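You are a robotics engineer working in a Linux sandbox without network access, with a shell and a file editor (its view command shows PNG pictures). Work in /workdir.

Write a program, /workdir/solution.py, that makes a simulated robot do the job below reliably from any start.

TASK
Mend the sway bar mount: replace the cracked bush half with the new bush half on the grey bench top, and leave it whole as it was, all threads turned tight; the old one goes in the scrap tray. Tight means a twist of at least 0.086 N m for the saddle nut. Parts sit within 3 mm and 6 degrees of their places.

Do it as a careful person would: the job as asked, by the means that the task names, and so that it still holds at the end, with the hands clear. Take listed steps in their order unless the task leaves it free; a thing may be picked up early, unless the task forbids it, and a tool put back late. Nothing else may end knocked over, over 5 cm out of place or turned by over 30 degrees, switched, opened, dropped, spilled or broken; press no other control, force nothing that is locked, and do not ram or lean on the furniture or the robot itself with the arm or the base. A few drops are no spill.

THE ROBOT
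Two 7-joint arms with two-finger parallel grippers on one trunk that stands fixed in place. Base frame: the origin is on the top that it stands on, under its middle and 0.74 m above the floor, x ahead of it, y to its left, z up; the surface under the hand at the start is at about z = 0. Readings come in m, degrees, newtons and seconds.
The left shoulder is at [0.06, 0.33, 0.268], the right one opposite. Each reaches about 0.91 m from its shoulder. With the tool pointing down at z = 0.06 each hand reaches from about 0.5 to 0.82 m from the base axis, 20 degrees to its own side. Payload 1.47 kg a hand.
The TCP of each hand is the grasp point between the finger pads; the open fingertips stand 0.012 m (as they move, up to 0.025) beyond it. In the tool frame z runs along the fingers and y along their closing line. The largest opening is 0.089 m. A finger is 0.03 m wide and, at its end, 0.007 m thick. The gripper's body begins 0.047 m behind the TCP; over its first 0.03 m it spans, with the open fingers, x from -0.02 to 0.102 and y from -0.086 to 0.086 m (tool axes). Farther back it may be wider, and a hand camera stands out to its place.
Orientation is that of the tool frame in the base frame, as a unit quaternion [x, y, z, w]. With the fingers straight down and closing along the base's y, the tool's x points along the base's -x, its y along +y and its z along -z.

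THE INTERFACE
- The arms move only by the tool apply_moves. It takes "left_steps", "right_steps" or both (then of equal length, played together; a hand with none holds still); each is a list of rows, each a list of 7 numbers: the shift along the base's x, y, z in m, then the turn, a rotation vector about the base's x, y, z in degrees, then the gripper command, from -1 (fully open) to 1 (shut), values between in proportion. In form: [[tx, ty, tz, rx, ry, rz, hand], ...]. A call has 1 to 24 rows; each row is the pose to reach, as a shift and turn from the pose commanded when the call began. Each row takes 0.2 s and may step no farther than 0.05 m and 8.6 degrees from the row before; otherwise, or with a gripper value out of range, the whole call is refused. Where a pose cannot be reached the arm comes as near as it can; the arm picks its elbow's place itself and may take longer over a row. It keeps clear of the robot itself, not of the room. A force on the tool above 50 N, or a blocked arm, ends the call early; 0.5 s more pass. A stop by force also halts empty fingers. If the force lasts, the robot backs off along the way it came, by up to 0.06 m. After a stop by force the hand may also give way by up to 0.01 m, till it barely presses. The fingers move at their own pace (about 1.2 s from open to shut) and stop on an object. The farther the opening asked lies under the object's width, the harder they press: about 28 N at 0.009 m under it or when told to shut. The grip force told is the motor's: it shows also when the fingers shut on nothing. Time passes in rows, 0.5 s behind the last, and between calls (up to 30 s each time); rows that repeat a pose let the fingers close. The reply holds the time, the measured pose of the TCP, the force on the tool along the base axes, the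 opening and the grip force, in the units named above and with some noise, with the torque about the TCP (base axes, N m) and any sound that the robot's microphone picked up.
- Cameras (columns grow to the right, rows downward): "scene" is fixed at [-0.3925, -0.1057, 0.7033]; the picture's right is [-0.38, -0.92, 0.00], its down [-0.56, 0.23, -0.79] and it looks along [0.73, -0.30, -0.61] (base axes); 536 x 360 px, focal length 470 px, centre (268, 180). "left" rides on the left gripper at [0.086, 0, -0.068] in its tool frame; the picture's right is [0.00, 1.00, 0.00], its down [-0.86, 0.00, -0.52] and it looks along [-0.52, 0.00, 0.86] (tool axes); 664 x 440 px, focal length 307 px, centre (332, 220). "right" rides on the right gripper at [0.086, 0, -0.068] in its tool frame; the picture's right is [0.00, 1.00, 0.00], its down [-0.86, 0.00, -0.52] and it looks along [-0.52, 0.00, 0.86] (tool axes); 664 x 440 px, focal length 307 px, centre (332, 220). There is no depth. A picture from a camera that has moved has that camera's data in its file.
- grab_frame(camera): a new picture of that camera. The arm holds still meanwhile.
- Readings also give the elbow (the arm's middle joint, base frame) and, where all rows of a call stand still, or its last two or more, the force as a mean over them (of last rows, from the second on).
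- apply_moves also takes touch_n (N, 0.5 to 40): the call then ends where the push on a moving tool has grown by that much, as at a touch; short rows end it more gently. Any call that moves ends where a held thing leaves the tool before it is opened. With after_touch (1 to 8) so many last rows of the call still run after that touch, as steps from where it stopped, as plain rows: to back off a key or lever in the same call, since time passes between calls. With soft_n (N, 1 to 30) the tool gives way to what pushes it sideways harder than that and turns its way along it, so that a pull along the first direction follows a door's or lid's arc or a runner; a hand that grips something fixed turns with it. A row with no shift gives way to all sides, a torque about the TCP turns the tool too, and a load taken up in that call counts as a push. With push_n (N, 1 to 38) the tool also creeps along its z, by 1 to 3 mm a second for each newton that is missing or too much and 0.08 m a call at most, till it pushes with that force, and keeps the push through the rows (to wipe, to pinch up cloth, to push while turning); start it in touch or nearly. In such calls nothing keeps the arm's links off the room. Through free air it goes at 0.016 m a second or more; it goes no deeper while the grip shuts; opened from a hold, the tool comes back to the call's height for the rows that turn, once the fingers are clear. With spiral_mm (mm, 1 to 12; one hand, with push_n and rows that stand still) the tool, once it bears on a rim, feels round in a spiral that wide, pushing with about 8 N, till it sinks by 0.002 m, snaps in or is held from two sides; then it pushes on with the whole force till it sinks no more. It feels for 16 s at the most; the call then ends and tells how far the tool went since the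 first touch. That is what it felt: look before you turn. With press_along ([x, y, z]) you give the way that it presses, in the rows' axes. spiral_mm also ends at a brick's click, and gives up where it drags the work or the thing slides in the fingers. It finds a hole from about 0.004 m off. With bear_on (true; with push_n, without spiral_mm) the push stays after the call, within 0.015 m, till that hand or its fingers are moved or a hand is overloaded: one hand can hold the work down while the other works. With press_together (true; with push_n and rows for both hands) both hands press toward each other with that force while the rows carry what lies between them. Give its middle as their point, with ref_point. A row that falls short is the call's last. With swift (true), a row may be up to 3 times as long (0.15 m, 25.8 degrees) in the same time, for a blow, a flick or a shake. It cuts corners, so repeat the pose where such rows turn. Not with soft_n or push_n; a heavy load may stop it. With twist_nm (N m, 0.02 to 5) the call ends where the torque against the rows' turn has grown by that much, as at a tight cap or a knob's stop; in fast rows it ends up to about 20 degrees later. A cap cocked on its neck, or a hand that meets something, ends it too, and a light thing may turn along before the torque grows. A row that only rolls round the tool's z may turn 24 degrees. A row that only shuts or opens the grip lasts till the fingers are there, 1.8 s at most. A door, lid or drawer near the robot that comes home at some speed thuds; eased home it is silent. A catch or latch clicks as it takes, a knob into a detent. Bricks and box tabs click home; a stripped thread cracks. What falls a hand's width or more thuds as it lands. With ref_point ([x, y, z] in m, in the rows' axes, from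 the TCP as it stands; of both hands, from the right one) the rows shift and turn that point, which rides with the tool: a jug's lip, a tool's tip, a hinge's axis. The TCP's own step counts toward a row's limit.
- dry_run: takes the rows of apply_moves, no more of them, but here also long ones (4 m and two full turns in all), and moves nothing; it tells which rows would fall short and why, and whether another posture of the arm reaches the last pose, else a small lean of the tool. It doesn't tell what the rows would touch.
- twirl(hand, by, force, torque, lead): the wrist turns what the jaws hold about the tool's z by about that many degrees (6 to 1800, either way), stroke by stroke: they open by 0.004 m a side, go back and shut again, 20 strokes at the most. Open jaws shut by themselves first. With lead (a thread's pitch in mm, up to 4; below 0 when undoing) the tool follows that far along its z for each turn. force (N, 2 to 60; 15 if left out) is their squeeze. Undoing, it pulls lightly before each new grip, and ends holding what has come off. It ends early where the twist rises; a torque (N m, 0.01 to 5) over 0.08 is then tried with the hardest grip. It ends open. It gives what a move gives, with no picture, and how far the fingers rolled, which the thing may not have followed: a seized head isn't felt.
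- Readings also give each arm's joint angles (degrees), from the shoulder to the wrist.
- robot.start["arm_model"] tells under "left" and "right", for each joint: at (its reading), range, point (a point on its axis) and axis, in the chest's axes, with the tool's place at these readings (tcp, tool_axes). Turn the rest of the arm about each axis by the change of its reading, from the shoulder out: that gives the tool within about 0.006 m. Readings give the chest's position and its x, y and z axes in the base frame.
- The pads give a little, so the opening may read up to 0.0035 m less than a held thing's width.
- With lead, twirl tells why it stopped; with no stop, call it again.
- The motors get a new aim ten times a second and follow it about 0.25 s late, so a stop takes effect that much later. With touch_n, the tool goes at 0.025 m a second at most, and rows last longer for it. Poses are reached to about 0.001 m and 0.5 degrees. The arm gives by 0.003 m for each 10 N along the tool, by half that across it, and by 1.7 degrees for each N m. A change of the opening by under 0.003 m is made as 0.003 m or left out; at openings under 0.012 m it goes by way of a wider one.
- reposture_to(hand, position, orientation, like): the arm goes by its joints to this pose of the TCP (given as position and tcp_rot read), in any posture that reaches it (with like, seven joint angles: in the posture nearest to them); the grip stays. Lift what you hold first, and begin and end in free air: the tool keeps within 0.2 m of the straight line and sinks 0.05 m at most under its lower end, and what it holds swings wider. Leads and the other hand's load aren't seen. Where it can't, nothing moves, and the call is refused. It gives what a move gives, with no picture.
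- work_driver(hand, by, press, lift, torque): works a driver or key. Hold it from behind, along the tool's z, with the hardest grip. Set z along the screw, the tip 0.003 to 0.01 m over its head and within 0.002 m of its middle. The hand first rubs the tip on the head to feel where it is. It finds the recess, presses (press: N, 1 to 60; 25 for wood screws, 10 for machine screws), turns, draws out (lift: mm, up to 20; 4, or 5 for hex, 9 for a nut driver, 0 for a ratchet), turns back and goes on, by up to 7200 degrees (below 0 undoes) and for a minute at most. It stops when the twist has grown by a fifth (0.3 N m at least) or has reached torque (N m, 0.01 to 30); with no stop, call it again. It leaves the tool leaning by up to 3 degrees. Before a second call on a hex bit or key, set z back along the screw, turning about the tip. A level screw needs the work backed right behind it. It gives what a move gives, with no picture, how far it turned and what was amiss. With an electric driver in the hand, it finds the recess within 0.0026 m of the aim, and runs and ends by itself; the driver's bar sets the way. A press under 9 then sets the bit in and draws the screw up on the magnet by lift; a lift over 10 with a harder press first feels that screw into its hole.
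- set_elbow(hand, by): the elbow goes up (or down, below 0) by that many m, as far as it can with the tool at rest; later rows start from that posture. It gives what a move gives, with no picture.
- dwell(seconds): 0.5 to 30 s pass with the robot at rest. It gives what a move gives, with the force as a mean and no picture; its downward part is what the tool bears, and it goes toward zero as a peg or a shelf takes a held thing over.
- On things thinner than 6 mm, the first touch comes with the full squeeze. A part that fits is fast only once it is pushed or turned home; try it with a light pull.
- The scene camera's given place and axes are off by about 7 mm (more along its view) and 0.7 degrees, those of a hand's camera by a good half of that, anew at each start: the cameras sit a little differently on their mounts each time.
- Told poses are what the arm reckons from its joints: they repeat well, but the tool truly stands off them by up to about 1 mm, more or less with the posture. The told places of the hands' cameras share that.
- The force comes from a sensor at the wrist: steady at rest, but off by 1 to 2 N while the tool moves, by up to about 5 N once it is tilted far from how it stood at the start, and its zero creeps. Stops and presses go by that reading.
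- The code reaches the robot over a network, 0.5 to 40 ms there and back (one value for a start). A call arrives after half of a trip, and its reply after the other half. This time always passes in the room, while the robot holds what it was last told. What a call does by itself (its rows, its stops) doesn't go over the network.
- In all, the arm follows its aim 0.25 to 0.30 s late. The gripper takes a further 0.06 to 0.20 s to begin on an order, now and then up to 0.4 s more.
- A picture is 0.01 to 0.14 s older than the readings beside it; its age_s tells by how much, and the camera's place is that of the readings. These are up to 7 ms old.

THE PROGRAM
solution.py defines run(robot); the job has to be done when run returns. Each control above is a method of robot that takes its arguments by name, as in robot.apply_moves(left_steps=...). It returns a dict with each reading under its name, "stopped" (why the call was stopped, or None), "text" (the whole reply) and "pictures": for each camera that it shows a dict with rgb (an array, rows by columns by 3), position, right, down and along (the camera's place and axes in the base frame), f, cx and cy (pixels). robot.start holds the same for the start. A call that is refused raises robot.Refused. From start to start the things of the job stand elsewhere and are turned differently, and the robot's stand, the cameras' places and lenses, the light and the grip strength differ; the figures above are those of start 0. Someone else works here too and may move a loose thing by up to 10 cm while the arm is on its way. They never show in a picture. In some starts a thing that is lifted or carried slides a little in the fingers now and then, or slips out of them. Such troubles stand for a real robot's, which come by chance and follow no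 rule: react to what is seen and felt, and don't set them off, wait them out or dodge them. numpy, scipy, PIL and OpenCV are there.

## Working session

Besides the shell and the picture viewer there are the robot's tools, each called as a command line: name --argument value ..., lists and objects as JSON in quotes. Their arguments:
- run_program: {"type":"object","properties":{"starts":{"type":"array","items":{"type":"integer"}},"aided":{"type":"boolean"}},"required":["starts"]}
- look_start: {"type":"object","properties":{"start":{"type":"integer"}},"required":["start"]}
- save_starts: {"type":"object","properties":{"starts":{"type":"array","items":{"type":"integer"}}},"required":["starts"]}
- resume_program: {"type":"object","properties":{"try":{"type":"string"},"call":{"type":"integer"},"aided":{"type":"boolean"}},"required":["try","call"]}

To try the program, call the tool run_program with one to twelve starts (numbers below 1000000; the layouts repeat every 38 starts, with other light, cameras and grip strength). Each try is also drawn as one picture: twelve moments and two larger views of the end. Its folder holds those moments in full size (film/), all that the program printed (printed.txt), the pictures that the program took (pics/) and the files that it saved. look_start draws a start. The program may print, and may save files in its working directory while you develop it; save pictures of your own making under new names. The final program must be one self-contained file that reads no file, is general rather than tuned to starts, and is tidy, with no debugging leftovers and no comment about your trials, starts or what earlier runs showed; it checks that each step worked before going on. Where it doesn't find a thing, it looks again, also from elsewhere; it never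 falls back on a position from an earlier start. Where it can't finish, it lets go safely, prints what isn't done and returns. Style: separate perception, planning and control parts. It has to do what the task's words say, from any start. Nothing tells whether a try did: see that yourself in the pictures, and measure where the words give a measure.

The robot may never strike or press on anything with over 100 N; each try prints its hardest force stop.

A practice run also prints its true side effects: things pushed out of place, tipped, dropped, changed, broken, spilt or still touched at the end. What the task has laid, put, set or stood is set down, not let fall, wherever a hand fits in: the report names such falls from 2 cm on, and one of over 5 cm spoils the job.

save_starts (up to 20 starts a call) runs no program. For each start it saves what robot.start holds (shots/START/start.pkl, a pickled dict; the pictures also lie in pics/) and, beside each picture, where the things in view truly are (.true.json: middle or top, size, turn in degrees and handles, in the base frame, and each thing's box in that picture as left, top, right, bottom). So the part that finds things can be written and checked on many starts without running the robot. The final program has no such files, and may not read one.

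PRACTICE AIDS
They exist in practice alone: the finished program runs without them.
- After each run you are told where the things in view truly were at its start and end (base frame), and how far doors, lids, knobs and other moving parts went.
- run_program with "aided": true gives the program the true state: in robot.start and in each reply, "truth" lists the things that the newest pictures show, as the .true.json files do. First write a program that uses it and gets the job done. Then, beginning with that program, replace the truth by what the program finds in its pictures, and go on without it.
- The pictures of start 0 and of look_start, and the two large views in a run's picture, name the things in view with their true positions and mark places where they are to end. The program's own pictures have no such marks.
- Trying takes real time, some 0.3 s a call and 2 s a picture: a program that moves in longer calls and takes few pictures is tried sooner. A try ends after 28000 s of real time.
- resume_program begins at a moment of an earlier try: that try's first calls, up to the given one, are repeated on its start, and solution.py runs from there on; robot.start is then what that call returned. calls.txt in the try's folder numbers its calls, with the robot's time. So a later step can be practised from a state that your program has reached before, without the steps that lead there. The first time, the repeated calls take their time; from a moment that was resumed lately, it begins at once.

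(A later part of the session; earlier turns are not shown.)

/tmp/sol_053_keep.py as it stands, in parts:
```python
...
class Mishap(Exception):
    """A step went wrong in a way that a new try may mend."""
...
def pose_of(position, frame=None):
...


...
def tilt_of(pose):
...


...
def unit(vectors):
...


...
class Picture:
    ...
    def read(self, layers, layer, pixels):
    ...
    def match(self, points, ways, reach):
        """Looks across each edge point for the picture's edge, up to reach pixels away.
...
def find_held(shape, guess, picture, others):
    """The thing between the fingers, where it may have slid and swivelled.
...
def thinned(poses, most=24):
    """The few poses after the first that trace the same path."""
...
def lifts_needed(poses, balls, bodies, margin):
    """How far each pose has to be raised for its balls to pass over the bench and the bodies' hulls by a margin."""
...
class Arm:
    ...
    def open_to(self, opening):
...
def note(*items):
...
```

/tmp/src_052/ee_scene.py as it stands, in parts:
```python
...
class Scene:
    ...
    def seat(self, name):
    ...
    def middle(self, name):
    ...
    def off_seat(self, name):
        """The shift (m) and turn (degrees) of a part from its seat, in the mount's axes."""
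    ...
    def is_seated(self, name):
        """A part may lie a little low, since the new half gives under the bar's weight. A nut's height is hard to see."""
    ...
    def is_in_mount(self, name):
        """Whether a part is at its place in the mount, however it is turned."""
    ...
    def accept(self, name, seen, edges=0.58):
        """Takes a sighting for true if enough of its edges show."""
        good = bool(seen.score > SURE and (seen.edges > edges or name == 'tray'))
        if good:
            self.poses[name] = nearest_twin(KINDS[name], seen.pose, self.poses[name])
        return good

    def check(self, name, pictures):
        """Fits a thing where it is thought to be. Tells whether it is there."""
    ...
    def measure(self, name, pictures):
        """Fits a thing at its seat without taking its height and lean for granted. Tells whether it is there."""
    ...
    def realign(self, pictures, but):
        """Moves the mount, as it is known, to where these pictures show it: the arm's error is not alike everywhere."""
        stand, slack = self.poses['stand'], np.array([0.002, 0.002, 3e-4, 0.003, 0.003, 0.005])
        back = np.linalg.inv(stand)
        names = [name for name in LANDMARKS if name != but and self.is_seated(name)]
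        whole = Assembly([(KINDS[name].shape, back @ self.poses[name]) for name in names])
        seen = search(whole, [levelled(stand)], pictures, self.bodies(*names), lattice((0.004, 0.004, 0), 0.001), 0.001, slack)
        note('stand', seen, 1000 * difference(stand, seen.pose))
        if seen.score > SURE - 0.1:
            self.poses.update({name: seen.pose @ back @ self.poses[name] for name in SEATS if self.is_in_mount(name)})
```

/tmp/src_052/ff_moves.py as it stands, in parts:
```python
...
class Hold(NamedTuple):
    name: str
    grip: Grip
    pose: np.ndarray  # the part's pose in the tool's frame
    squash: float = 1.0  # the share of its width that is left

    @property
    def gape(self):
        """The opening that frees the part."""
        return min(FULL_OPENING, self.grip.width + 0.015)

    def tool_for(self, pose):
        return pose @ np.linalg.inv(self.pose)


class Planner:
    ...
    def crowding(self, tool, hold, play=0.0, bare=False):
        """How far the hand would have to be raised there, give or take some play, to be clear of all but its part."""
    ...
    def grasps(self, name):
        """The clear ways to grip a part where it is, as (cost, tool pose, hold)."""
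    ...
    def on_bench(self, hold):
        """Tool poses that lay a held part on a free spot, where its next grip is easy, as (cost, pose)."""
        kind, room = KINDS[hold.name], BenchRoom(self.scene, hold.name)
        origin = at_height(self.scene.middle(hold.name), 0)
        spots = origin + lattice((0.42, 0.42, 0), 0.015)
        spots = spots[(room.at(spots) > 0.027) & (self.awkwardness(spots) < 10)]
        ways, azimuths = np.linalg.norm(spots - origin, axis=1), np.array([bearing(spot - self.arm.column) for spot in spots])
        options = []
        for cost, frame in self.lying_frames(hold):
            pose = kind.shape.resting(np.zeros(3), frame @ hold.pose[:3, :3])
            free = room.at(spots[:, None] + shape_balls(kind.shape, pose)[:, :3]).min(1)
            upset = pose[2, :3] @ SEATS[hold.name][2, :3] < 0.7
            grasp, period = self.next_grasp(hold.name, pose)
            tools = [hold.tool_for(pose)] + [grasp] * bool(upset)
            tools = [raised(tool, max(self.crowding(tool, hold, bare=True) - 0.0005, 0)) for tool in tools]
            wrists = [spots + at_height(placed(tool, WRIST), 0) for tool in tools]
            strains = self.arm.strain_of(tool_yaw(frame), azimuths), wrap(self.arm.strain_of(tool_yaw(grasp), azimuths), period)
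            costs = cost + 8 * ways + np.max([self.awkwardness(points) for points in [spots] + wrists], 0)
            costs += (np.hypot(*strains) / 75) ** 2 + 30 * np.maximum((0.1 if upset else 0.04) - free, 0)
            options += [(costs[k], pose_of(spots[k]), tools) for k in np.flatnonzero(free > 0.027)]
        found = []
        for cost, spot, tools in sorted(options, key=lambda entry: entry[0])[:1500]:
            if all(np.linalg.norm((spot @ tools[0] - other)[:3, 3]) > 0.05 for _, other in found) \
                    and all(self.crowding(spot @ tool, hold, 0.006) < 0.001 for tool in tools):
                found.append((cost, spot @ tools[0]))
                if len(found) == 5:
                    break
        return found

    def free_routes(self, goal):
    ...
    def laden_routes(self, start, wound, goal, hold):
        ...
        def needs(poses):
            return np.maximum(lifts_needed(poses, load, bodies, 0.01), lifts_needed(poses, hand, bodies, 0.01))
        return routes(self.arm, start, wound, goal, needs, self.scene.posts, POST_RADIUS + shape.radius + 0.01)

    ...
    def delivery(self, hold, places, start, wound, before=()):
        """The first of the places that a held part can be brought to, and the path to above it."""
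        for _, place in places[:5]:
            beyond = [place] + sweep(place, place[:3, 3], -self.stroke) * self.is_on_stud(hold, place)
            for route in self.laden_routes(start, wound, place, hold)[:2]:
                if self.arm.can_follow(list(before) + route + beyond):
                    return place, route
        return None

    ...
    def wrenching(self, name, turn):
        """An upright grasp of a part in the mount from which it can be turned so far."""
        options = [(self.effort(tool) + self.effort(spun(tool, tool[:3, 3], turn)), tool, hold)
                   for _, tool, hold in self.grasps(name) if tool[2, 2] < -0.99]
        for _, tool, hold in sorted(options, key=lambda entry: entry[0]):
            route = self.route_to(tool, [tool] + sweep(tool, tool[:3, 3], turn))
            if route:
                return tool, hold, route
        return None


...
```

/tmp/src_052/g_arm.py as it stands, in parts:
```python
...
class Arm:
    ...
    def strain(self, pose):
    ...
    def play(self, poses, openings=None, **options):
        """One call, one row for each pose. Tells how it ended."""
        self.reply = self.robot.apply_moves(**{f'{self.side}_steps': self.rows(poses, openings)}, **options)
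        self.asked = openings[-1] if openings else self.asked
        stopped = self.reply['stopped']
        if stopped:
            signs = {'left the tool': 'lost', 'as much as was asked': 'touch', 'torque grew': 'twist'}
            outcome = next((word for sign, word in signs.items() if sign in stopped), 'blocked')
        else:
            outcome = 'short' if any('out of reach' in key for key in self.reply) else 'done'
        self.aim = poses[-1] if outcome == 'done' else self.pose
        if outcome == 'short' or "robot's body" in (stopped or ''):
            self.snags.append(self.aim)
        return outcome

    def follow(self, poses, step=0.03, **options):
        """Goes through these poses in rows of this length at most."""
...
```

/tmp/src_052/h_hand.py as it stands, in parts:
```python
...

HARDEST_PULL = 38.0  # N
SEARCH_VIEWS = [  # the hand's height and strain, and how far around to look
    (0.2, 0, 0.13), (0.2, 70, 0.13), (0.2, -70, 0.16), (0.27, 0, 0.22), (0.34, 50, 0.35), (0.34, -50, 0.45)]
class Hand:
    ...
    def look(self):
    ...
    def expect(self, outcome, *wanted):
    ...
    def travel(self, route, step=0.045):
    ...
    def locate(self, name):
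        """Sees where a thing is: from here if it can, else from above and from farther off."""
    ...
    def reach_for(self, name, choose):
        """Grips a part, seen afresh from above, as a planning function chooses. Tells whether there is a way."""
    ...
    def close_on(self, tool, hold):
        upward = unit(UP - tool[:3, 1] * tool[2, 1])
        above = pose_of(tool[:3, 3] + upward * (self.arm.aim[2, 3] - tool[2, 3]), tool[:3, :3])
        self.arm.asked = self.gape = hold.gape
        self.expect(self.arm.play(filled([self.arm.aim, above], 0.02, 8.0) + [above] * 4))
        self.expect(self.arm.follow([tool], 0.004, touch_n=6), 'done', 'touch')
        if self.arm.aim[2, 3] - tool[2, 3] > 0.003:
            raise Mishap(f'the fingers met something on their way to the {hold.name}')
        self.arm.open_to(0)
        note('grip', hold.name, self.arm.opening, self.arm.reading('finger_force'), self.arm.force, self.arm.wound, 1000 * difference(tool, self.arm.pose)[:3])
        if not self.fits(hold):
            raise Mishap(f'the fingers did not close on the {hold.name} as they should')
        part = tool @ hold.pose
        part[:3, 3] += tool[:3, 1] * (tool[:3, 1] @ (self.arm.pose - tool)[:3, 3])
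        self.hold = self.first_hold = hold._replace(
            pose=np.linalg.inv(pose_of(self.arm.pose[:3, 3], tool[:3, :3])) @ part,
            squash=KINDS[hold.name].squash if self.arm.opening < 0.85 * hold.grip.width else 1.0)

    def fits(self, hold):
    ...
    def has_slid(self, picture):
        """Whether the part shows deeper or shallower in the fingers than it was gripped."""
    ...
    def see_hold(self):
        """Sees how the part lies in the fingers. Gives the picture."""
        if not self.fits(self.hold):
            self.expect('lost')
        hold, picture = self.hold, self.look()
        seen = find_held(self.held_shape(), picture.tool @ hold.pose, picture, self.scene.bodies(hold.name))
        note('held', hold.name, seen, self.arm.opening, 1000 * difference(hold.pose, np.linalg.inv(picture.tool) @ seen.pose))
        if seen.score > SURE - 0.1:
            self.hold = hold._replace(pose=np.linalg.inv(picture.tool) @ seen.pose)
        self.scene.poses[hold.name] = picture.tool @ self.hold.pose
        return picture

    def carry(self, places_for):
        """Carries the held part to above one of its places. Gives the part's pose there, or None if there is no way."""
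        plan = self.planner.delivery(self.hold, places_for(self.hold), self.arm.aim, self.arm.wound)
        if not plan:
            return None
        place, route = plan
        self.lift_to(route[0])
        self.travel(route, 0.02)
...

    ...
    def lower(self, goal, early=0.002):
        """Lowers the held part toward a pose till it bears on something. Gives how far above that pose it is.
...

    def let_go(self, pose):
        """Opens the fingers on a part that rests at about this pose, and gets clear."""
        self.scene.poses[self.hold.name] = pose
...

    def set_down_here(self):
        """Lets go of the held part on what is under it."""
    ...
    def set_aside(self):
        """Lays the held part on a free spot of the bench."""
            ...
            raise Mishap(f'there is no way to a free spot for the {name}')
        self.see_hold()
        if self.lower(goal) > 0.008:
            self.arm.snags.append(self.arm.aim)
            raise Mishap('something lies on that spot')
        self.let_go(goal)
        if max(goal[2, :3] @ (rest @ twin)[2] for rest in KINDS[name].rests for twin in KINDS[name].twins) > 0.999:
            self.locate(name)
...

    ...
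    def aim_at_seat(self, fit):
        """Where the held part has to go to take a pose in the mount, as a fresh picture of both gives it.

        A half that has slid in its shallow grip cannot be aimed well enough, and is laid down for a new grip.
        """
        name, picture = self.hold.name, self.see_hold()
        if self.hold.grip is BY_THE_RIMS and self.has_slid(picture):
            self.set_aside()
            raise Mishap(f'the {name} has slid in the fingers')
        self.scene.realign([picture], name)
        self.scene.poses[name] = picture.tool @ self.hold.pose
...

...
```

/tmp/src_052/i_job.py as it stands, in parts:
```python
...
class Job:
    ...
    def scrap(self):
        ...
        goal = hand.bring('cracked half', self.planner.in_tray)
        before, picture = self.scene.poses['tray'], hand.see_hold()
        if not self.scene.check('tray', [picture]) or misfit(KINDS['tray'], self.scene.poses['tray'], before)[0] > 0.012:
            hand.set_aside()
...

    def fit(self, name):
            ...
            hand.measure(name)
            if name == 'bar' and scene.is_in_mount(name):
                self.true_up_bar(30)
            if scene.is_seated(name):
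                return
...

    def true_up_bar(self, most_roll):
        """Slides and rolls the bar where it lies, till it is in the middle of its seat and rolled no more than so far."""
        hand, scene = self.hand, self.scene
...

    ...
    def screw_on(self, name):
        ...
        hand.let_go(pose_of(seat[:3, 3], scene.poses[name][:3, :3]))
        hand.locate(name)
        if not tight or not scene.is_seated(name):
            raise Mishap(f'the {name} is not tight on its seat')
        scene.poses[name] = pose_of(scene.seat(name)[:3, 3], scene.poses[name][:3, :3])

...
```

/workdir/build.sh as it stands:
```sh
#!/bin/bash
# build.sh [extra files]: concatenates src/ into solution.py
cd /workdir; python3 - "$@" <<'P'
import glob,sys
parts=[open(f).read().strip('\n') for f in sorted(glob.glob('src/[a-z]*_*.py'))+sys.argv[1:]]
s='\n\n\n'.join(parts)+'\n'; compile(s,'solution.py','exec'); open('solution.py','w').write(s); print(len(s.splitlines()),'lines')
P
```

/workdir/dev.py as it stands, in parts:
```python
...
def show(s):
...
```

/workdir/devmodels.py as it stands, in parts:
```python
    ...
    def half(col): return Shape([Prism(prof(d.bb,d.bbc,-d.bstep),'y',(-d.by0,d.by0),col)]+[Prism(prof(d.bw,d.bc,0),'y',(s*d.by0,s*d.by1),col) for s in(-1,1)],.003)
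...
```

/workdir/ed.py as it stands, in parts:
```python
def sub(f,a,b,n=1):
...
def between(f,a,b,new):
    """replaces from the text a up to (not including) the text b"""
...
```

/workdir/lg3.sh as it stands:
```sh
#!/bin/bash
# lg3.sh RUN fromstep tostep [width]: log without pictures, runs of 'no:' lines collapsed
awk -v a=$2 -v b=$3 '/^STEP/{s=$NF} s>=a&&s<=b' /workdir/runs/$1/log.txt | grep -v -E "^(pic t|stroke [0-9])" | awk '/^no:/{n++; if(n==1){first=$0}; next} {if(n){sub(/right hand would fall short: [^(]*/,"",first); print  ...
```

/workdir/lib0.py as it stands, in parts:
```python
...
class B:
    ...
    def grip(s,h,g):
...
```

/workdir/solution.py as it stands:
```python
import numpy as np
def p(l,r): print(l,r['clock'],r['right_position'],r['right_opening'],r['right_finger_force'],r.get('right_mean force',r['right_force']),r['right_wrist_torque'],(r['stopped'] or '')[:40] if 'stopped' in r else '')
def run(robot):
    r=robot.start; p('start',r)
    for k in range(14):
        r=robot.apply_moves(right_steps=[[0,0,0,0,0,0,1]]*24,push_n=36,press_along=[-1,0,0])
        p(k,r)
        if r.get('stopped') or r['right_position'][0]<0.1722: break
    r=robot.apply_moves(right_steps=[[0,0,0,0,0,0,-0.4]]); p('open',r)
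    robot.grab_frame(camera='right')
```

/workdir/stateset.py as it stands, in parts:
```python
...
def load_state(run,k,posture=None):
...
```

View /tmp/m.png

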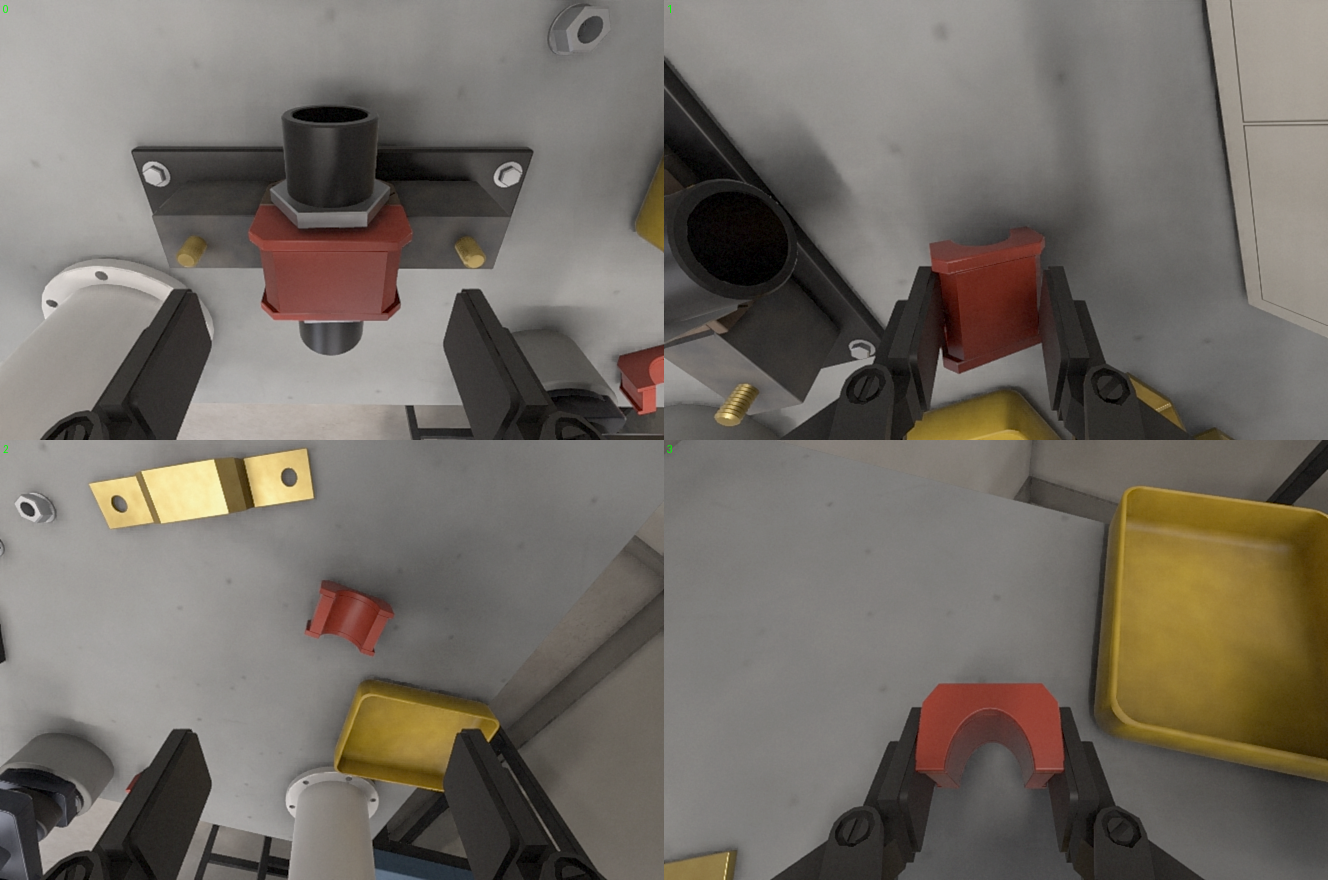

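```bash
cd /workdir; grep -H "^held" runs/04[3-9]_*/log.txt runs/05[0-3]_*/log.txt | python3 -c "
import sys,re,collections,numpy as np
d=collections.defaultdict(list)
for l in sys.stdin:
    m=re.match(r'runs/(\S+)/log.txt:held (.*?) \[.*? e(\S+) c(\S+) n(\d+) s(\S+) (\S+) \[(.*)\]',l)
    v=[float(x) for x in m[8].split(',')]
    d[m[2]].append((float(m[3]),float(m[6]),m[1],m[7],v))
for k,v in d.items():
    v.sort(); print(k,len(v),'median e',v[len(v)//2][0])
    for x in v[:4]: print('    ',x)
    big=[x for x in v if np.linalg.norm(x[4][:3])>3 or np.linalg.norm(x[4][3:])>60]
    print('   big changes',len(big),[(x[0],[round(y) for y in x[4]]) for x in big][:12])
"; grep -h "^tray" runs/04[7-9]_*/log.txt runs/05[0-3]_*/log.txt | awk '{print $NF}' | sort | uniq -c | head -30 | tr '\n' ' '
```

```text
clamp 72 median e 0.83
     (0.77, 0.84, '045_start11', '0.0691', [0.3, 0.1, -0.1, 1.1, 6.1, -3.8])
     (0.78, 0.85, '045_start6', '0.0692', [-0.1, -0.3, -0.2, 2.5, 3.9, -8.0])
     (0.78, 0.85, '049_start23', '0.0691', [0.1, -0.0, -0.1, -0.7, 3.7, -0.2])
     (0.79, 0.84, '044_start20', '0.0691', [-0.8, 0.0, -0.0, -4.6, -5.5, 5.3])
   big changes 1 [(0.86, [0, 0, 4, 1, 4, 1])]
first nut 70 median e 0.7
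     (0.55, 0.55, '045_start7', '0.0171', [-2.5, -0.5, 0.0, -2.9, -1.4, -0.5])
     (0.55, 0.55, '045_start7', '0.0171', [1.0, -0.4, -0.0, -1.9, 1.8, -0.5])
     (0.57, 0.57, '048_start7', '0.0171', [0.0, 0.0, 0.0, -0.1, 1.1, -0.2])
     (0.6, 0.6, '047_start7', '0.0171', [-0.8, 0.0, -0.0, -0.0, 1.7, 1.6])
   big changes 0 []
second nut 74 median e 0.73
     (0.63, 0.63, '049_start24', '0.0173', [-0.0, 0.1, 0.0, 0.3, 1.1, -1.0])
     (0.64, 0.64, '047_start7', '0.0167', [-0.2, -0.0, 0.0, -0.4, 1.7, -1.5])
     (0.65, 0.65, '047_start4', '0.0167', [0.2, -0.2, -0.0, -1.2, 1.2, -0.4])
     (0.65, 0.65, '047_start7', '0.0171', [0.0, -0.0, 0.0, -0.3, 2.5, 0.0])
   big changes 0 []
upper half 71 median e 0.82
     (0.3, 0.49, '053_start35', '0.0399', [-8.1, 0.1, 8.5, 4.1, 600.0, 1.3])
     (0.72, 0.81, '053_start35', '0.0449', [0.3, 0.6, -0.1, 2.0, 1.4, 6.7])
     (0.73, 0.8, '053_start35', '0.0449', [-4.2, 0.1, 5.5, -0.3, 46.5, 2.1])
     (0.75, 0.68, '045_start6', '0.0404', [-0.3, -0.1, -0.1, -1.4, 2.5, -6.8])
   big changes 6 [(0.3, [-8, 0, 8, 4, 600, 1]), (0.73, [-4, 0, 6, 0, 46, 2]), (0.82, [-1, 0, 3, -2, -3, -2]), (0.83, [0, 0, 4, -3, -5, -3]), (0.84, [-3, 0, 3, -2, -28, -2]), (0.84, [0, 0, 3, -1, 0, 2])]
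bar 72 median e 0.8
     (0.68, 0.77, '045_start6', '0.0608', [0.7, -0.1, 0.2, -3.8, 4.2, -5.2])
     (0.72, 0.81, '048_start19', '0.0607', [-0.4, -0.1, 0.2, -1.1, -1.9, -2.7])
     (0.72, 0.81, '049_start26', '0.0608', [-0.8, 0.1, 0.3, 1.6, -3.6, 2.2])
     (0.72, 0.81, '049_start7', '0.0612', [0.3, -0.0, 0.1, 3.0, -3.2, 5.6])
   big changes 0 []
cracked half 43 median e 0.81
     (0.71, 0.79, '045_start7', '0.0445', [-0.6, -0.5, -0.1, 1.5, -1.7, -2.9])
     (0.71, 0.8, '045_start7', '0.0445', [0.1, -0.0, -0.1, -1.2, -0.3, 2.6])
     (0.75, 0.83, '053_start15', '0.044', [-0.3, 0.1, 0.3, -2.1, -3.5, -1.3])
     (0.75, 0.83, '053_start29', '0.0439', [-0.9, 0.0, 0.2, -2.4, -2.1, -2.4])
   big changes 2 [(0.81, [-1, 0, 5, 0, -10, 2]), (0.81, [0, 0, 2, -3, -60, 9])]
new half 88 median e 0.85
     (0.74, 0.8, '049_start7', '0.041', [-1.0, -0.2, 0.1, -2.4, 5.9, 0.4])
     (0.76, 0.81, '045_start7', '0.0407', [-0.8, -0.7, 0.1, -2.8, 7.8, 19.3])
     (0.77, 0.82, '047_start7', '0.041', [0.1, -0.0, -0.0, -0.7, 6.9, 1.1])
     (0.77, 0.82, '049_start7', '0.041', [-0.2, 0.0, 0.0, 0.6, 7.0, -1.9])
   big changes 2 [(0.87, [0, 0, 5, -2, -9, -1]), (0.9, [-1, 0, 6, -3, 5, 9])]
      1 s0.02       1 s0.09       1 s0.54       2 s0.55       2 s0.57       1 s0.62       1 s0.65       1 s0.66       1 s0.67       1 s0.68       3 s0.69       4 s0.70       5 s0.71       3 s0.72       2 s0.73       5 s0.74       3 s0.75       8 s0.76       6 s0.77       5 s0.78       9 s0.79       5 s0.80       7 s0.81       5 s0.82       2 s0.83       1 s0.84       1 s0.85       1 s0.87       2 s0.88 
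```

```bash
cd /workdir; cat ed.py; cp -r src /tmp/src_053; cat > /tmp/e.py <<'E'
from ed import *
# pressing a wedged half home
sub('g_arm.py',"""        self.aim = poses[-1] if outcome == 'done' else self.pose
        if outcome == 'short' or "robot's body" in (stopped or ''):
""","""        self.aim = poses[-1] if outcome == 'done' and 'push_n' not in options else self.pose
        if outcome == 'short' or any(part in (stopped or '') for part in ("robot's body", 'other arm')):
""")
sub('h_hand.py',"""HARDEST_PULL = 38.0  # N
""","""HARDEST_PULL, FIRM_PUSH = 38.0, 36.0  # N
""")
sub('h_hand.py',"""    def let_go(self, pose):
""","""    def push(self, shift):
        \"\"\"Presses steadily the way of a shift, till the hand has gone that far or for a minute and a half.\"\"\"
        way, start = unit(shift), self.arm.pose
        for _ in range(16):
            self.expect(self.arm.play([self.arm.aim] * 24, push_n=FIRM_PUSH, press_along=way.tolist()))
            note('push', 1000 * (self.arm.pose - start)[:3, 3], self.arm.force)
            if (self.arm.pose - start)[:3, 3] @ way > np.linalg.norm(shift):
                return

    def let_go(self, pose):
""")
sub('i_job.py',"""            if name == 'bar' and scene.is_in_mount(name):
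                self.true_up_bar(30)
""","""            if name == 'new half' and scene.is_in_mount(name):
                self.centre_half(name)
            if name == 'bar' and scene.is_in_mount(name):
                self.true_up_bar(30)
""")
sub('i_job.py',"""    def true_up_bar(self, most_roll):
""","""    def centre_half(self, name):
        \"\"\"Presses a half along its bore to the middle of its seat, if a flange has wedged between the walls.\"\"\"
        hand, scene = self.hand, self.scene
        for _ in range(3):
            shift, turn = scene.off_seat(name)
            is_wedged = abs(shift[1]) > 0.0025 and np.linalg.norm(turn) < 15
            if not is_wedged or not hand.reach_for(name, lambda: self.planner.wrenching(name, 0)):
                return
            hand.push(-shift[1] * scene.poses['stand'][:3, 1])
            hand.let_go(scene.seat(name))
            hand.measure(name)

    def true_up_bar(self, most_roll):
""")
# a hold that is not seen
sub('ff_moves.py',"""    squash: float = 1.0  # the share of its width that is left
""","""    squash: float = 1.0  # the share of its width that is left
    doubt: float = 0.0   # how far the part may be from that pose
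""")
sub('ff_moves.py',"""            return np.maximum(lifts_needed(poses, load, bodies, 0.01), lifts_needed(poses, hand, bodies, 0.01))
""","""            return np.maximum(lifts_needed(poses, load, bodies, 0.01 + hold.doubt), lifts_needed(poses, hand, bodies, 0.01))
""")
sub('h_hand.py',"""        self.hold = self.first_hold = hold._replace(
            pose=np.linalg.inv(pose_of(self.arm.pose[:3, 3], tool[:3, :3])) @ part,
            squash=KINDS[hold.name].squash if self.arm.opening < 0.85 * hold.grip.width else 1.0)
""","""        part = np.linalg.inv(pose_of(self.arm.pose[:3, 3], tool[:3, :3])) @ part
        self.hold = self.first_hold = hold._replace(pose=part, squash=self.squash_of(hold))

    def squash_of(self, hold):
        return KINDS[hold.name].squash if self.arm.opening < 0.85 * hold.grip.width else 1.0
""")
sub('h_hand.py',"""        hold, picture = self.hold, self.look()
        seen = find_held(""","""        hold = self.hold = self.hold._replace(squash=self.squash_of(self.hold), doubt=0.03)
        picture = self.look()
        seen = find_held(""")
sub('h_hand.py',"""        if seen.score > SURE - 0.1:
            self.hold = hold._replace(pose=np.linalg.inv(picture.tool) @ seen.pose)
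""","""        if min(seen.score, seen.edges) > SURE - 0.1:
            self.hold = hold._replace(pose=np.linalg.inv(picture.tool) @ seen.pose, doubt=0.0)
""")
sub('h_hand.py',"""        self.see_hold()
        if self.lower(goal) > 0.008:
""","""        self.see_hold()
        if self.hold.doubt or self.planner.crowding(self.hold.tool_for(goal), self.hold) > 0.005:
            self.set_down_here()
            raise Mishap(f'the {name} has twisted in the fingers')
        if self.lower(goal) > 0.008:
""")
sub('h_hand.py',"""        if self.hold.grip is BY_THE_RIMS and self.has_slid(picture):
""","""        if self.hold.doubt or self.hold.grip is BY_THE_RIMS and self.has_slid(picture):
""")
sub('h_hand.py',"""        if route:
            self.travel(route)
        return bool(route)
""","""        return bool(route) and self.arm.follow(thinned([self.arm.aim] + route), 0.045) == 'done'
""")
sub('i_job.py',"""        before, picture = self.scene.poses['tray'], hand.see_hold()
""","""        before, picture = self.scene.poses['tray'], hand.confirm_hold()
""")
sub('h_hand.py',"""        \"\"\"Where the held part has to go to take a pose in the mount, as a fresh picture of both gives it.

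        A half that has slid in its shallow grip cannot be aimed well enough, and is laid down for a new grip.
        \"\"\"
        name, picture = self.hold.name, self.see_hold()
        if self.hold.doubt or self.hold.grip is BY_THE_RIMS and self.has_slid(picture):
            self.set_aside()
            raise Mishap(f'the {name} has slid in the fingers')
""","""        \"\"\"Where the held part has to go to take a pose in the mount, as a fresh picture of both gives it.\"\"\"
        name, picture = self.hold.name, self.confirm_hold()
""")
sub('h_hand.py',"""    def carry(self, places_for):
""","""    def confirm_hold(self):
        \"\"\"Gives a picture of the held part, or lays it down for a new grip if it cannot be aimed well enough.\"\"\"
        name, picture = self.hold.name, self.see_hold()
        if self.hold.doubt or self.hold.grip is BY_THE_RIMS and self.has_slid(picture):
            self.set_aside()
            raise Mishap(f'the {name} has slid in the fingers')
        return picture

    def carry(self, places_for):
""")
# tray, nut
sub('ee_scene.py',"""        \"\"\"Takes a sighting for true if enough of its edges show.\"\"\"
        good = bool(seen.score > SURE and (seen.edges > edges or name == 'tray'))
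""","""        \"\"\"Takes a sighting for true if enough of its edges show. The tray is told by its colour.\"\"\"
        good = bool(seen.score > SURE - 0.07 if name == 'tray' else seen.score > SURE and seen.edges > edges)
""")
sub('i_job.py',"""        hand.locate(name)
        if not tight or not scene.is_seated(name):
""","""        scene.check(name, [hand.look()])
        if not tight or not scene.is_seated(name):
""")
# more places
sub('ff_moves.py',"""        found = []
        for cost, spot, tools in sorted(options, key=lambda entry: entry[0])[:1500]:
            if all(np.linalg.norm((spot @ tools[0] - other)[:3, 3]) > 0.05 for _, other in found) \\
                    and all(self.crowding(spot @ tool, hold, 0.006) < 0.001 for tool in tools):
                found.append((cost, spot @ tools[0]))
                if len(found) == 5:
                    break
        return found
""","""        return self.spread_out(sorted(options, key=lambda entry: entry[0]), hold)

    def spread_out(self, options, hold):
        \"\"\"The first few (cost, spot, tool poses) that lie apart and leave the hand room, as (cost, pose).\"\"\"
        found, spots = [], np.array([spot for _, spot, _ in options])
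        is_open = np.ones(len(options), bool)
        for _ in range(800):
            if len(found) == 8 or not is_open.any():
                break
            index = is_open.argmax()
            cost, spot, tools = options[index]
            is_open[index] = False
            if all(self.crowding(pose_of(spot) @ tool, hold, 0.006) < 0.001 for tool in tools):
                found.append((cost, pose_of(spot) @ tools[0]))
                is_open &= np.linalg.norm(spots - spot, axis=1) > 0.05
        return found
""")
sub('ff_moves.py',"options += [(costs[k], pose_of(spots[k]), tools) for k","options += [(costs[k], spots[k], tools) for k")
sub('ff_moves.py',"for _, place in places[:5]:","for _, place in places[:8]:")
E
PYTHONPATH=. python3 /tmp/e.py && cat > /tmp/a.py <<'E'
exec(open('/workdir/stateset.py').read())
sc,pl=load_state('053_start35',11,'elbow right'); pl.arm.snags=[]
print(sc.middle('upper half'),tilt_of(sc.poses['upper half']))
for c,tool,hold in pl.grasps('upper half')[:5]:
    t=time.time(); ps=pl.on_bench(hold)
    print(round(c,1),round(180-tilt_of(tool)),'%.2fs'%(time.time()-t),[(round(c,1),p[:2,3].round(2).tolist(),round(180-tilt_of(p)),round(pl.arm.strain(p))) for c,p in ps])
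E
python3 /tmp/a.py | sed 's/np.float64//g'
```

```text
def sub(f,a,b,n=1):
    f='/workdir/src/'+f if '/' not in f else f
    s=open(f).read(); assert s.count(a)>=1,(f,a[:60]); open(f,'w').write(s.replace(a,b) if n==0 else s.replace(a,b,n))
def between(f,a,b,new):
    """replaces from the text a up to (not including) the text b"""
    f='/workdir/src/'+f; s=open(f).read(); i=s.index(a); j=s.index(b,i+1) if b else len(s); open(f,'w').write(s[:i]+new+s[j:])
[ 0.29996812 -0.25183399  0.02192164] 90.01316336369177
0.1 0 0.16s [((10.2), [0.33, -0.25], 0, 74), ((10.3), [0.37, -0.28], 0, -59), ((10.3), [0.25, -0.19], 0, 95), ((10.7), [0.43, -0.28], 0, -97), ((10.7), [0.22, -0.15], 0, -58), ((11.1), [0.33, -0.31], 0, 86), ((11.3), [0.48, -0.25], 0, -101), ((11.6), [0.37, -0.22], 0, -69)]
0.8 30 0.11s [((10.5), [0.38, -0.28], 30, -60), ((10.9), [0.28, -0.2], 30, -60), ((10.9), [0.33, -0.23], 30, -70), ((11.1), [0.44, -0.28], 30, -58), ((11.9), [0.34, -0.33], 30, 110), ((12.1), [0.41, -0.32], 30, -71), ((12.2), [0.28, -0.14], 30, -70), ((12.3), [0.4, -0.23], 30, -46)]
1.0 30 0.09s [((1.7), [0.34, -0.26], 55, -5), ((2.0), [0.37, -0.3], 55, 5), ((2.1), [0.4, -0.24], 55, -5), ((2.4), [0.43, -0.29], 55, 3), ((2.5), [0.44, -0.21], 55, -7), ((2.5), [0.31, -0.21], 55, -55), ((2.7), [0.47, -0.26], 55, 0), ((3.1), [0.47, -0.17], 55, 9)]
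1.4 50 0.26s [((11.3), [0.38, -0.27], 50, -80), ((11.6), [0.28, -0.2], 50, -61), ((11.8), [0.33, -0.25], 50, 133), ((12.5), [0.35, -0.32], 50, -53), ((12.6), [0.42, -0.3], 50, -54), ((13.2), [0.42, -0.24], 50, -24), ((13.8), [0.48, -0.3], 50, -34), ((13.9), [0.24, -0.23], 50, -60)]
2.9 0 0.10s [((7.3), [0.37, -0.28], 0, 1), ((7.6), [0.43, -0.28], 0, -17), ((8.0), [0.33, -0.25], 0, -6), ((8.2), [0.46, -0.24], 0, -3), ((8.4), [0.34, -0.33], 0, -11), ((8.7), [0.4, -0.24], 0, -5), ((8.8), [0.4, -0.33], 0, -11), ((8.8), [0.3, -0.21], 0, -57)]
```

```bash
cd /workdir; python3 resume.py 053_start27 10 2>/dev/null; python3 resume.py 053_start27 9; cat >> solution.py <<'E'
_r2=Job.steps
def _wedge(job):
    steps=_r2(job)
    job.arm.posture,job.arm.aim,job.arm.asked='elbow left',job.arm.pose,job.arm.opening
    job.scene.poses['new half']=job.scene.seat('new half')
    def f():
        job.hand.measure('new half'); job.centre_half('new half'); note('seated',job.scene.is_seated('new half'))
    steps[9]=('w',f)
    return steps
Job.steps=_wedge
E
```

```text
2292 lines
053_start27 call 213
```

resume_program --try "053_start27" --call 270

```text
start 27: the program ran to its end; ended at 1019 s after 402 calls; force stops 1, the hardest at 72 N; side effects: none; picture: runs/060_start27/film.png
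truly, at the start (base frame, m): bush half middle [0.109, -0.007, 0.014], turned -107.0 degrees; bar stub middle [0.17, 0.17, 0.048], turned -90.0 degrees; bush half middle [0.17, 0.17, 0.063], turned -90.0 degrees; saddle clamp middle [0.17, 0.17, 0.066], turned -90.0 degrees; saddle nut middle [0.17, 0.236, 0.061], turned -90.0 degrees; saddle nut middle [0.17, 0.104, 0.061], turned -90.0 degrees; tray top [0.236, -0.177, 0.004], turned -73.0 degrees; leaflet middle [0.464, 0.248, 0.133], turned -79.0 degrees; scrap tray middle [0.236, -0.177, 0.015], turned -73.0 degrees
truly, at the end (base frame, m): bush half middle [0.17, 0.17, 0.034], turned 90.0 degrees; bar stub middle [0.17, 0.17, 0.047], turned -90.0 degrees; bush half middle [0.17, 0.17, 0.061], turned -90.0 degrees; saddle clamp middle [0.169, 0.17, 0.066], turned -90.0 degrees; saddle nut middle [0.17, 0.236, 0.061], turned 59.0 degrees; saddle nut middle [0.17, 0.104, 0.061], turned -4.0 degrees; cracked bush half middle [0.239, -0.179, 0.018], turned -140.0 degrees; tray top [0.236, -0.177, 0.004], turned -73.0 degrees; leaflet middle [0.464, 0.248, 0.133], turned -79.0 degrees; scrap tray middle [0.236, -0.177, 0.015], turned -73.0 degrees
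MISHAP a move ended as blocked
MISHAP the new half left the fingers
The mount is mended.
```

```bash
cd /workdir; ./lg3.sh 060_start27 9 9 190 | head -60
```

```text
STEP w 480.8 9
stand [0.1706 0.171  0.0002] y-90.1 t0.1 e0.75 c0.95 n697 s0.82 [-0.1, 1.3, 0.1, -2.0, -3.4, -0.6]
measured new half [0.1749 0.1703 0.0492] y-89.8 t0.8 e0.83 c1.00 n366 s0.89 [0.5, 4.2, 0.4] [-0.8, 0.4, 0.3]
stand [0.1707 0.1711 0.0004] y-90.0 t0.1 e0.75 c0.87 n280 s0.79 [0.0, 0.1, 0.2, 0.4, 3.2, 2.4]
new half [0.1755 0.1702 0.0495] y-90.1 t0.9 e0.83 c0.98 n146 s0.88
grip new half 0.044 27.9 [-0.32, 0.33, 0.03] -47.0792 [-0.0495, 0.1732, 0.4051]
push [-1.3, -0.4, -0.3] [32.6, 9.8, -0.6]
push [-1.1, -0.5, -0.3] [36.0, 10.4, -0.8]
push [-1.4, -0.6, -0.2] [35.8, 10.1, -0.7]
push [-1.4, -0.6, -0.1] [35.9, 8.5, -0.5]
push [-1.4, -0.7, -0.1] [35.9, 8.1, -0.4]
push [-1.3, -0.8, 0.0] [35.9, 7.5, -0.5]
push [-1.6, -0.9, 0.1] [36.0, 7.5, -0.5]
push [-1.7, -0.5, -0.1] [35.9, 7.6, -0.4]
!! blocked stopped in row 5 (right hand): the force on the tool passed its limit at 72 N (the readings are from after the stop); the commanded pose is now the measured one []
J right [0.1703, 0.1641, 0.0441] 1 -48 [-71.5, -64.0, 119.3, 79.6, -124.3, -68.8, 132.7]
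MISHAP a move ended as blocked
stand [ 1.704e-01  1.700e-01 -1.000e-04] y-90.1 t0.1 e0.73 c0.92 n677 s0.79 [-0.2, -1.1, -0.5, 1.5, -1.7, -1.4]
measured new half [0.1965 0.1659 0.0553] y-105.4 t36.6 e0.81 c0.99 n421 s0.87 [-1.5, 19.5, 9.5] [-30.2, 20.8, -10.0]
seated False
```

```bash
cd /workdir; cp solution.py /tmp/sol_060.py; cat > /tmp/e.py <<'E'
from ed import *
sub('h_hand.py',"38.0, 36.0","38.0, 30.0")
sub('h_hand.py',"""            self.expect(self.arm.play([self.arm.aim] * 24, push_n=FIRM_PUSH, press_along=way.tolist()))
""","""            outcome = self.arm.play([self.arm.aim] * 24, push_n=FIRM_PUSH, press_along=way.tolist())
""")
sub('h_hand.py',"            if (self.arm.pose - start)[:3, 3] @ way >","            if outcome != 'done' or (self.arm.pose - start)[:3, 3] @ way >")
E
PYTHONPATH=. python3 /tmp/e.py; python3 resume.py 053_start27 9 10; sed -n '/^_r2=Job.steps/,$p' /tmp/sol_060.py >> solution.py; tail -12 solution.py
```

```text
2292 lines
053_start27 call 213
    _init(self,robot,side)
Arm.__init__=_arm_init
_r2=Job.steps
def _wedge(job):
    steps=_r2(job)
    job.arm.posture,job.arm.aim,job.arm.asked='elbow left',job.arm.pose,job.arm.opening
    job.scene.poses['new half']=job.scene.seat('new half')
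    def f():
        job.hand.measure('new half'); job.centre_half('new half'); note('seated',job.scene.is_seated('new half'))
    steps[9]=('w',f)
    return steps
Job.steps=_wedge
```

resume_program --try "053_start27" --call 270

```text
start 27: the program ran to its end; ended at 552 s after 30 calls; force stops 1, the hardest at 114 N; side effects: none; picture: runs/061_start27/film.png
truly, at the start (base frame, m): bush half middle [0.109, -0.007, 0.014], turned -107.0 degrees; bar stub middle [0.17, 0.17, 0.048], turned -90.0 degrees; bush half middle [0.17, 0.17, 0.063], turned -90.0 degrees; saddle clamp middle [0.17, 0.17, 0.066], turned -90.0 degrees; saddle nut middle [0.17, 0.236, 0.061], turned -90.0 degrees; saddle nut middle [0.17, 0.104, 0.061], turned -90.0 degrees; tray top [0.236, -0.177, 0.004], turned -73.0 degrees; leaflet middle [0.464, 0.248, 0.133], turned -79.0 degrees; scrap tray middle [0.236, -0.177, 0.015], turned -73.0 degrees
truly, at the end (base frame, m): 
The mount is mended.
```

```bash
cd /workdir; ./lg3.sh 061_start27 9 9 150 | tail -8; cat > /tmp/e.py <<'E'
from ed import *
between('h_hand.py',"    def push(self, shift):","    def let_go(self, pose):",'''    def push(self, shift):
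        """Opens the fingers and presses the part steadily with one of them, till it has given way by a shift."""
        way, start, width = unit(shift), self.arm.pose, self.arm.opening
        self.arm.open_to(self.gape)
        self.travel([pose_of(way * (self.gape - width) / 2) @ self.arm.aim], 0.003)
        for _ in range(16):
            outcome = self.arm.play([self.arm.aim] * 24, push_n=FIRM_PUSH, press_along=way.tolist())
            gone = (self.arm.pose - start)[:3, 3] @ way - (self.arm.opening - width) / 2
            note('push', 1000 * gone, 1000 * (self.arm.pose - start)[:3, 3], self.arm.opening, self.arm.force)
            if outcome != 'done' or gone > np.linalg.norm(shift):
                break
        self.travel([pose_of(shift) @ start], 0.003)

''')
E
PYTHONPATH=. python3 /tmp/e.py; python3 resume.py 053_start27 9 10; sed -n '/^_r2=Job.steps/,$p' /tmp/sol_060.py >> solution.py
```

```text
push [-1.4, -0.6, 0.3] [30.0, 6.1, 0.1]
push [-1.4, -0.8, 0.2] [30.0, 6.0, 0.0]
!! blocked stopped in row 14 (right hand): the force on the tool passed its limit at 114 N (the readings are from after the stop); the commanded pose 
J right [0.1703, 0.1536, 0.0461] 6 -51 [-73.6, -68.6, 117.5, 73.0, -124.9, -76.8, 138.3]
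push [-5.1, -16.5, -1.6] [29.9, 5.4, -0.8]
stand [ 1.706e-01  1.703e-01 -1.000e-04] y-90.1 t0.1 e0.76 c0.90 n667 s0.81 [-0.1, -0.7, -0.5, 1.7, -1.4, -0.5]
measured new half [0.171  0.1697 0.0482] y-90.2 t0.7 e0.85 c1.00 n344 s0.90 [0.5336, 0.2838, -0.3601] [-0.8, -0.2, -0.2]
seated True
2296 lines
053_start27 call 213
```

resume_program --try "053_start27" --call 270

```text
start 27: the program ran to its end; ended at 562 s after 34 calls; force stops 0; side effects: none; picture: runs/062_start27/film.png
truly, at the start (base frame, m): bush half middle [0.109, -0.007, 0.014], turned -107.0 degrees; bar stub middle [0.17, 0.17, 0.048], turned -90.0 degrees; bush half middle [0.17, 0.17, 0.063], turned -90.0 degrees; saddle clamp middle [0.17, 0.17, 0.066], turned -90.0 degrees; saddle nut middle [0.17, 0.236, 0.061], turned -90.0 degrees; saddle nut middle [0.17, 0.104, 0.061], turned -90.0 degrees; tray top [0.236, -0.177, 0.004], turned -73.0 degrees; leaflet middle [0.464, 0.248, 0.133], turned -79.0 degrees; scrap tray middle [0.236, -0.177, 0.015], turned -73.0 degrees
truly, at the end (base frame, m): 
The mount is mended.
```

```bash
cd /workdir; ./lg3.sh 062_start27 9 9 150 | tail -18
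```

```text
measured new half [0.1748 0.1704 0.0493] y-89.9 t0.7 e0.85 c1.00 n367 s0.90 [0.4, 4.2, 0.4] [-0.8, 0.3, 0.2]
stand [0.1707 0.1698 0.0003] y-90.0 t0.2 e0.76 c0.89 n281 s0.81 [0.2, -1.1, 0.1, 2.8, 3.2, 1.6]
new half [0.1755 0.1703 0.0495] y-90.2 t1.0 e0.83 c0.97 n146 s0.88
grip new half 0.044 27.9 [-0.15, 0.34, 0.19] -47.1478 [0.1, -0.1, 0.7]
push 0.9973 [-10.4, -0.5, -2.1] 0.0628 [27.3, 5.7, -7.9]
push 0.8975 [-10.5, -0.5, -2.0] 0.0632 [30.0, 6.2, -7.9]
push 0.9976 [-10.6, -0.5, -1.9] 0.0632 [29.9, 5.1, -6.7]
push 1.0977 [-10.7, -0.5, -1.8] 0.0632 [30.0, 5.2, -6.6]
push 1.1978 [-10.8, -0.5, -1.7] 0.0632 [30.1, 5.3, -6.6]
push 1.198 [-10.8, -0.5, -1.6] 0.0632 [29.9, 5.2, -6.4]
push 1.0981 [-10.7, -0.5, -1.5] 0.0632 [30.1, 5.3, -6.7]
push 1.1982 [-10.8, -0.5, -1.4] 0.0632 [29.9, 5.2, -6.5]
push 1.2983 [-10.9, -0.5, -1.3] 0.0632 [29.9, 5.2, -6.5]
push 1.2985 [-10.9, -0.5, -1.2] 0.0632 [30.0, 5.2, -6.6]
push 6.5967 [-16.2, -2.7, -2.6] 0.0632 [29.0, 1.8, -6.3]
stand [1.707e-01 1.701e-01 1.000e-04] y-90.0 t0.2 e0.74 c0.93 n675 s0.80 [0.0, 0.4, -0.2, -1.1, -2.9, -0.8]
measured new half [0.1694 0.1697 0.0487] y-90.2 t0.1 e0.87 c1.00 n337 s0.91 [0.4, -1.2, -0.1] [-0.0664, -0.0539, -0.199]
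seated True
```

resume_program --try "053_start27" --call 271

```text
start 27: the program ran to its end; ended at 922 s after 191 calls; force stops 1, the hardest at 77 N; side effects: none; picture: runs/063_start27/film.png
truly, at the start (base frame, m): bush half middle [0.109, -0.007, 0.014], turned -107.0 degrees; bar stub middle [0.17, 0.17, 0.048], turned -90.0 degrees; bush half middle [0.17, 0.17, 0.063], turned -90.0 degrees; saddle clamp middle [0.17, 0.17, 0.066], turned -90.0 degrees; saddle nut middle [0.17, 0.236, 0.061], turned -90.0 degrees; saddle nut middle [0.17, 0.104, 0.061], turned -90.0 degrees; tray top [0.236, -0.177, 0.004], turned -73.0 degrees; leaflet middle [0.464, 0.248, 0.133], turned -79.0 degrees; scrap tray middle [0.236, -0.177, 0.015], turned -73.0 degrees
truly, at the end (base frame, m): 
MISHAP the fingers met something on their way to the new half
MISHAP the fingers met something on their way to the new half
The mount is mended.
```

```bash
cd /workdir; ./lg3.sh 063_start27 9 9 130 | grep -v "^stand" | awk '/^push/{n++; if(n%5!=1) next} {print}' | head -50
```

```text
STEP w 481.8 9
measured new half [0.1751 0.1702 0.0488] y-89.9 t0.9 e0.83 c1.00 n364 s0.89 [0.4, 4.1, 0.2] [-1.0, -0.1, 0.2]
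new half [0.1757 0.1703 0.0493] y-90.1 t1.1 e0.85 c0.98 n145 s0.89
grip new half 0.044 27.5 [-0.49, -0.05, 0.19] -47.1149 [-0.1, 0.2, -0.7]
!! blocked stopped in row 3 (right hand): the arm was blocked (hand on something outside); the commanded pose is now the measured 
J right [0.1679, 0.1701, 0.0466] 1 -48 [-71.8, -65.5, 117.3, 78.8, -120.2, -71.2, 130.7]
push 0.2007 [-7.6, -0.4, 0.5] 0.0588 [2.4, 0.8, -0.9]
measured new half [0.1754 0.1703 0.0485] y-90.1 t1.0 e0.84 c1.00 n332 s0.89 [-0.3, 4.4, -0.1] [-1.1, 0.0, -0.1]
new half [0.1757 0.1699 0.0491] y-90.1 t1.1 e0.80 c0.98 n145 s0.86
grip new half 0.044 27.5 [-0.25, 0.06, 0.17] -47.0443 [-0.2755, 0.2221, 0.1907]
push 0.7995 [-10.4, -0.6, -1.2] 0.0632 [30.0, 9.3, -7.1]
push 1.2999 [-10.9, -0.6, -0.5] 0.0632 [29.9, 8.6, -6.9]
measured new half [0.1752 0.1702 0.0491] y-90.1 t2.4 e0.84 c0.99 n349 s0.89 [-0.1, 5.1, 0.3] [2.3, -0.0, -0.1]
new half [0.1753 0.1701 0.0492] y-89.9 t2.3 e0.83 c0.96 n148 s0.88
MISHAP the fingers met something on their way to the new half
measured new half [0.1754 0.17   0.0491] y-90.2 t1.2 e0.83 c1.00 n341 s0.89 [-0.2, 5.1, 0.5] [1.0, 0.3, -0.2]
new half [0.1756 0.1701 0.0497] y-90.3 t1.0 e0.83 c0.98 n146 s0.88
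grip new half 0.044 27.9 [1.7, 0.6, 0.1] -47.2681 [0.1, 0.9, 0.2]
push 0.8998 [-10.5, -0.8, -0.8] 0.0632 [29.9, 7.7, -6.9]
push 1.3001 [-11.1, -0.6, -0.3] 0.0636 [30.0, 4.9, -4.5]
push 1.9006 [-11.7, -0.8, 0.3] 0.0636 [30.0, 4.9, -4.5]
measured new half [0.1735 0.1701 0.0498] y-90.1 t3.4 e0.85 c0.99 n342 s0.90 [-0.0, 3.6, 1.2] [3.3, -0.1, -0.1]
new half [0.1737 0.17   0.0501] y-90.0 t3.3 e0.86 c0.96 n146 s0.89
MISHAP the fingers met something on their way to the new half
measured new half [0.1715 0.1701 0.0588] y-90.1 t7.7 e0.81 c1.00 n374 s0.87 [-0.2, 2.8, 10.2] [7.6, 0.2, -0.1]
new half [0.1716 0.1701 0.0587] y-89.9 t7.7 e0.88 c1.00 n187 s0.92
grip new half 0.0412 24.4 [-0.5, -1.2, 1.0] 42.9363 [-1.8, 0.6, 0.2]
!! short None ["row 7 (row 7: the arm would meet the robot's body; short by 0.0 m and 0.0 degrees)"]
J right [0.116, 0.1706, 0.0715] 0 37 [-66.7, -58.4, 122.8, 80.2, -129.7, -68.4, 50.3]
measured new half [0.1748 0.1702 0.0485] y-89.8 t0.5 e0.84 c1.00 n362 s0.89 [-0.5, 4.1, -0.2] [-0.3492, 0.2333, 0.2211]
new half [0.1752 0.1703 0.049 ] y-90.2 t0.5 e0.85 c0.98 n145 s0.89
grip new half 0.044 27.5 [1.4, 0.6, -0.0] -47.2508 [0.0, 0.3, 0.7]
push 0.8982 [-10.5, -0.4, -1.7] 0.0632 [29.8, 9.4, -8.9]
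push 0.7993 [-10.6, -0.4, -0.7] 0.0636 [30.0, 8.8, -7.3]
!! blocked stopped in row 24 (right hand): the force on the tool passed its limit at 77 N (the readings are from after the stop); 
J right [0.1649, 0.1734, 0.0475] 2 -48 [-71.1, -62.9, 120.7, 78.7, -126.0, -67.0, 134.8]
push -3.5005 [-10.3, 2.7, 0.3] 0.0716 [29.9, 8.2, -5.5]
measured new half [0.1768 0.1707 0.0508] y-88.9 t3.9 e0.84 c1.00 n317 s0.89 [-0.8, 7.2, 2.1] [3.8, 0.3, 1.1]
new half [0.1768 0.1705 0.051 ] y-88.9 t3.8 e0.82 c0.98 n146 s0.87
grip new half 0.0424 22.6 [-2.0, -0.5, 0.4] -45.8045 [0.6, 0.2, 0.6]
push 0.299 [-10.9, -0.6, -1.0] 0.0636 [30.0, 5.5, -7.3]
push 0.8004 [-11.4, -0.8, -0.2] 0.0636 [29.9, 5.2, -5.2]
push 1.0011 [-11.8, -0.6, 0.4] 0.064 [29.9, 4.7, -3.1]
measured new half [0.1743 0.1704 0.0523] y-89.9 t7.9 e0.84 c1.00 n340 s0.89 [-0.0, 5.6, 3.7] [7.7, 0.7, 0.0]
seated False
```

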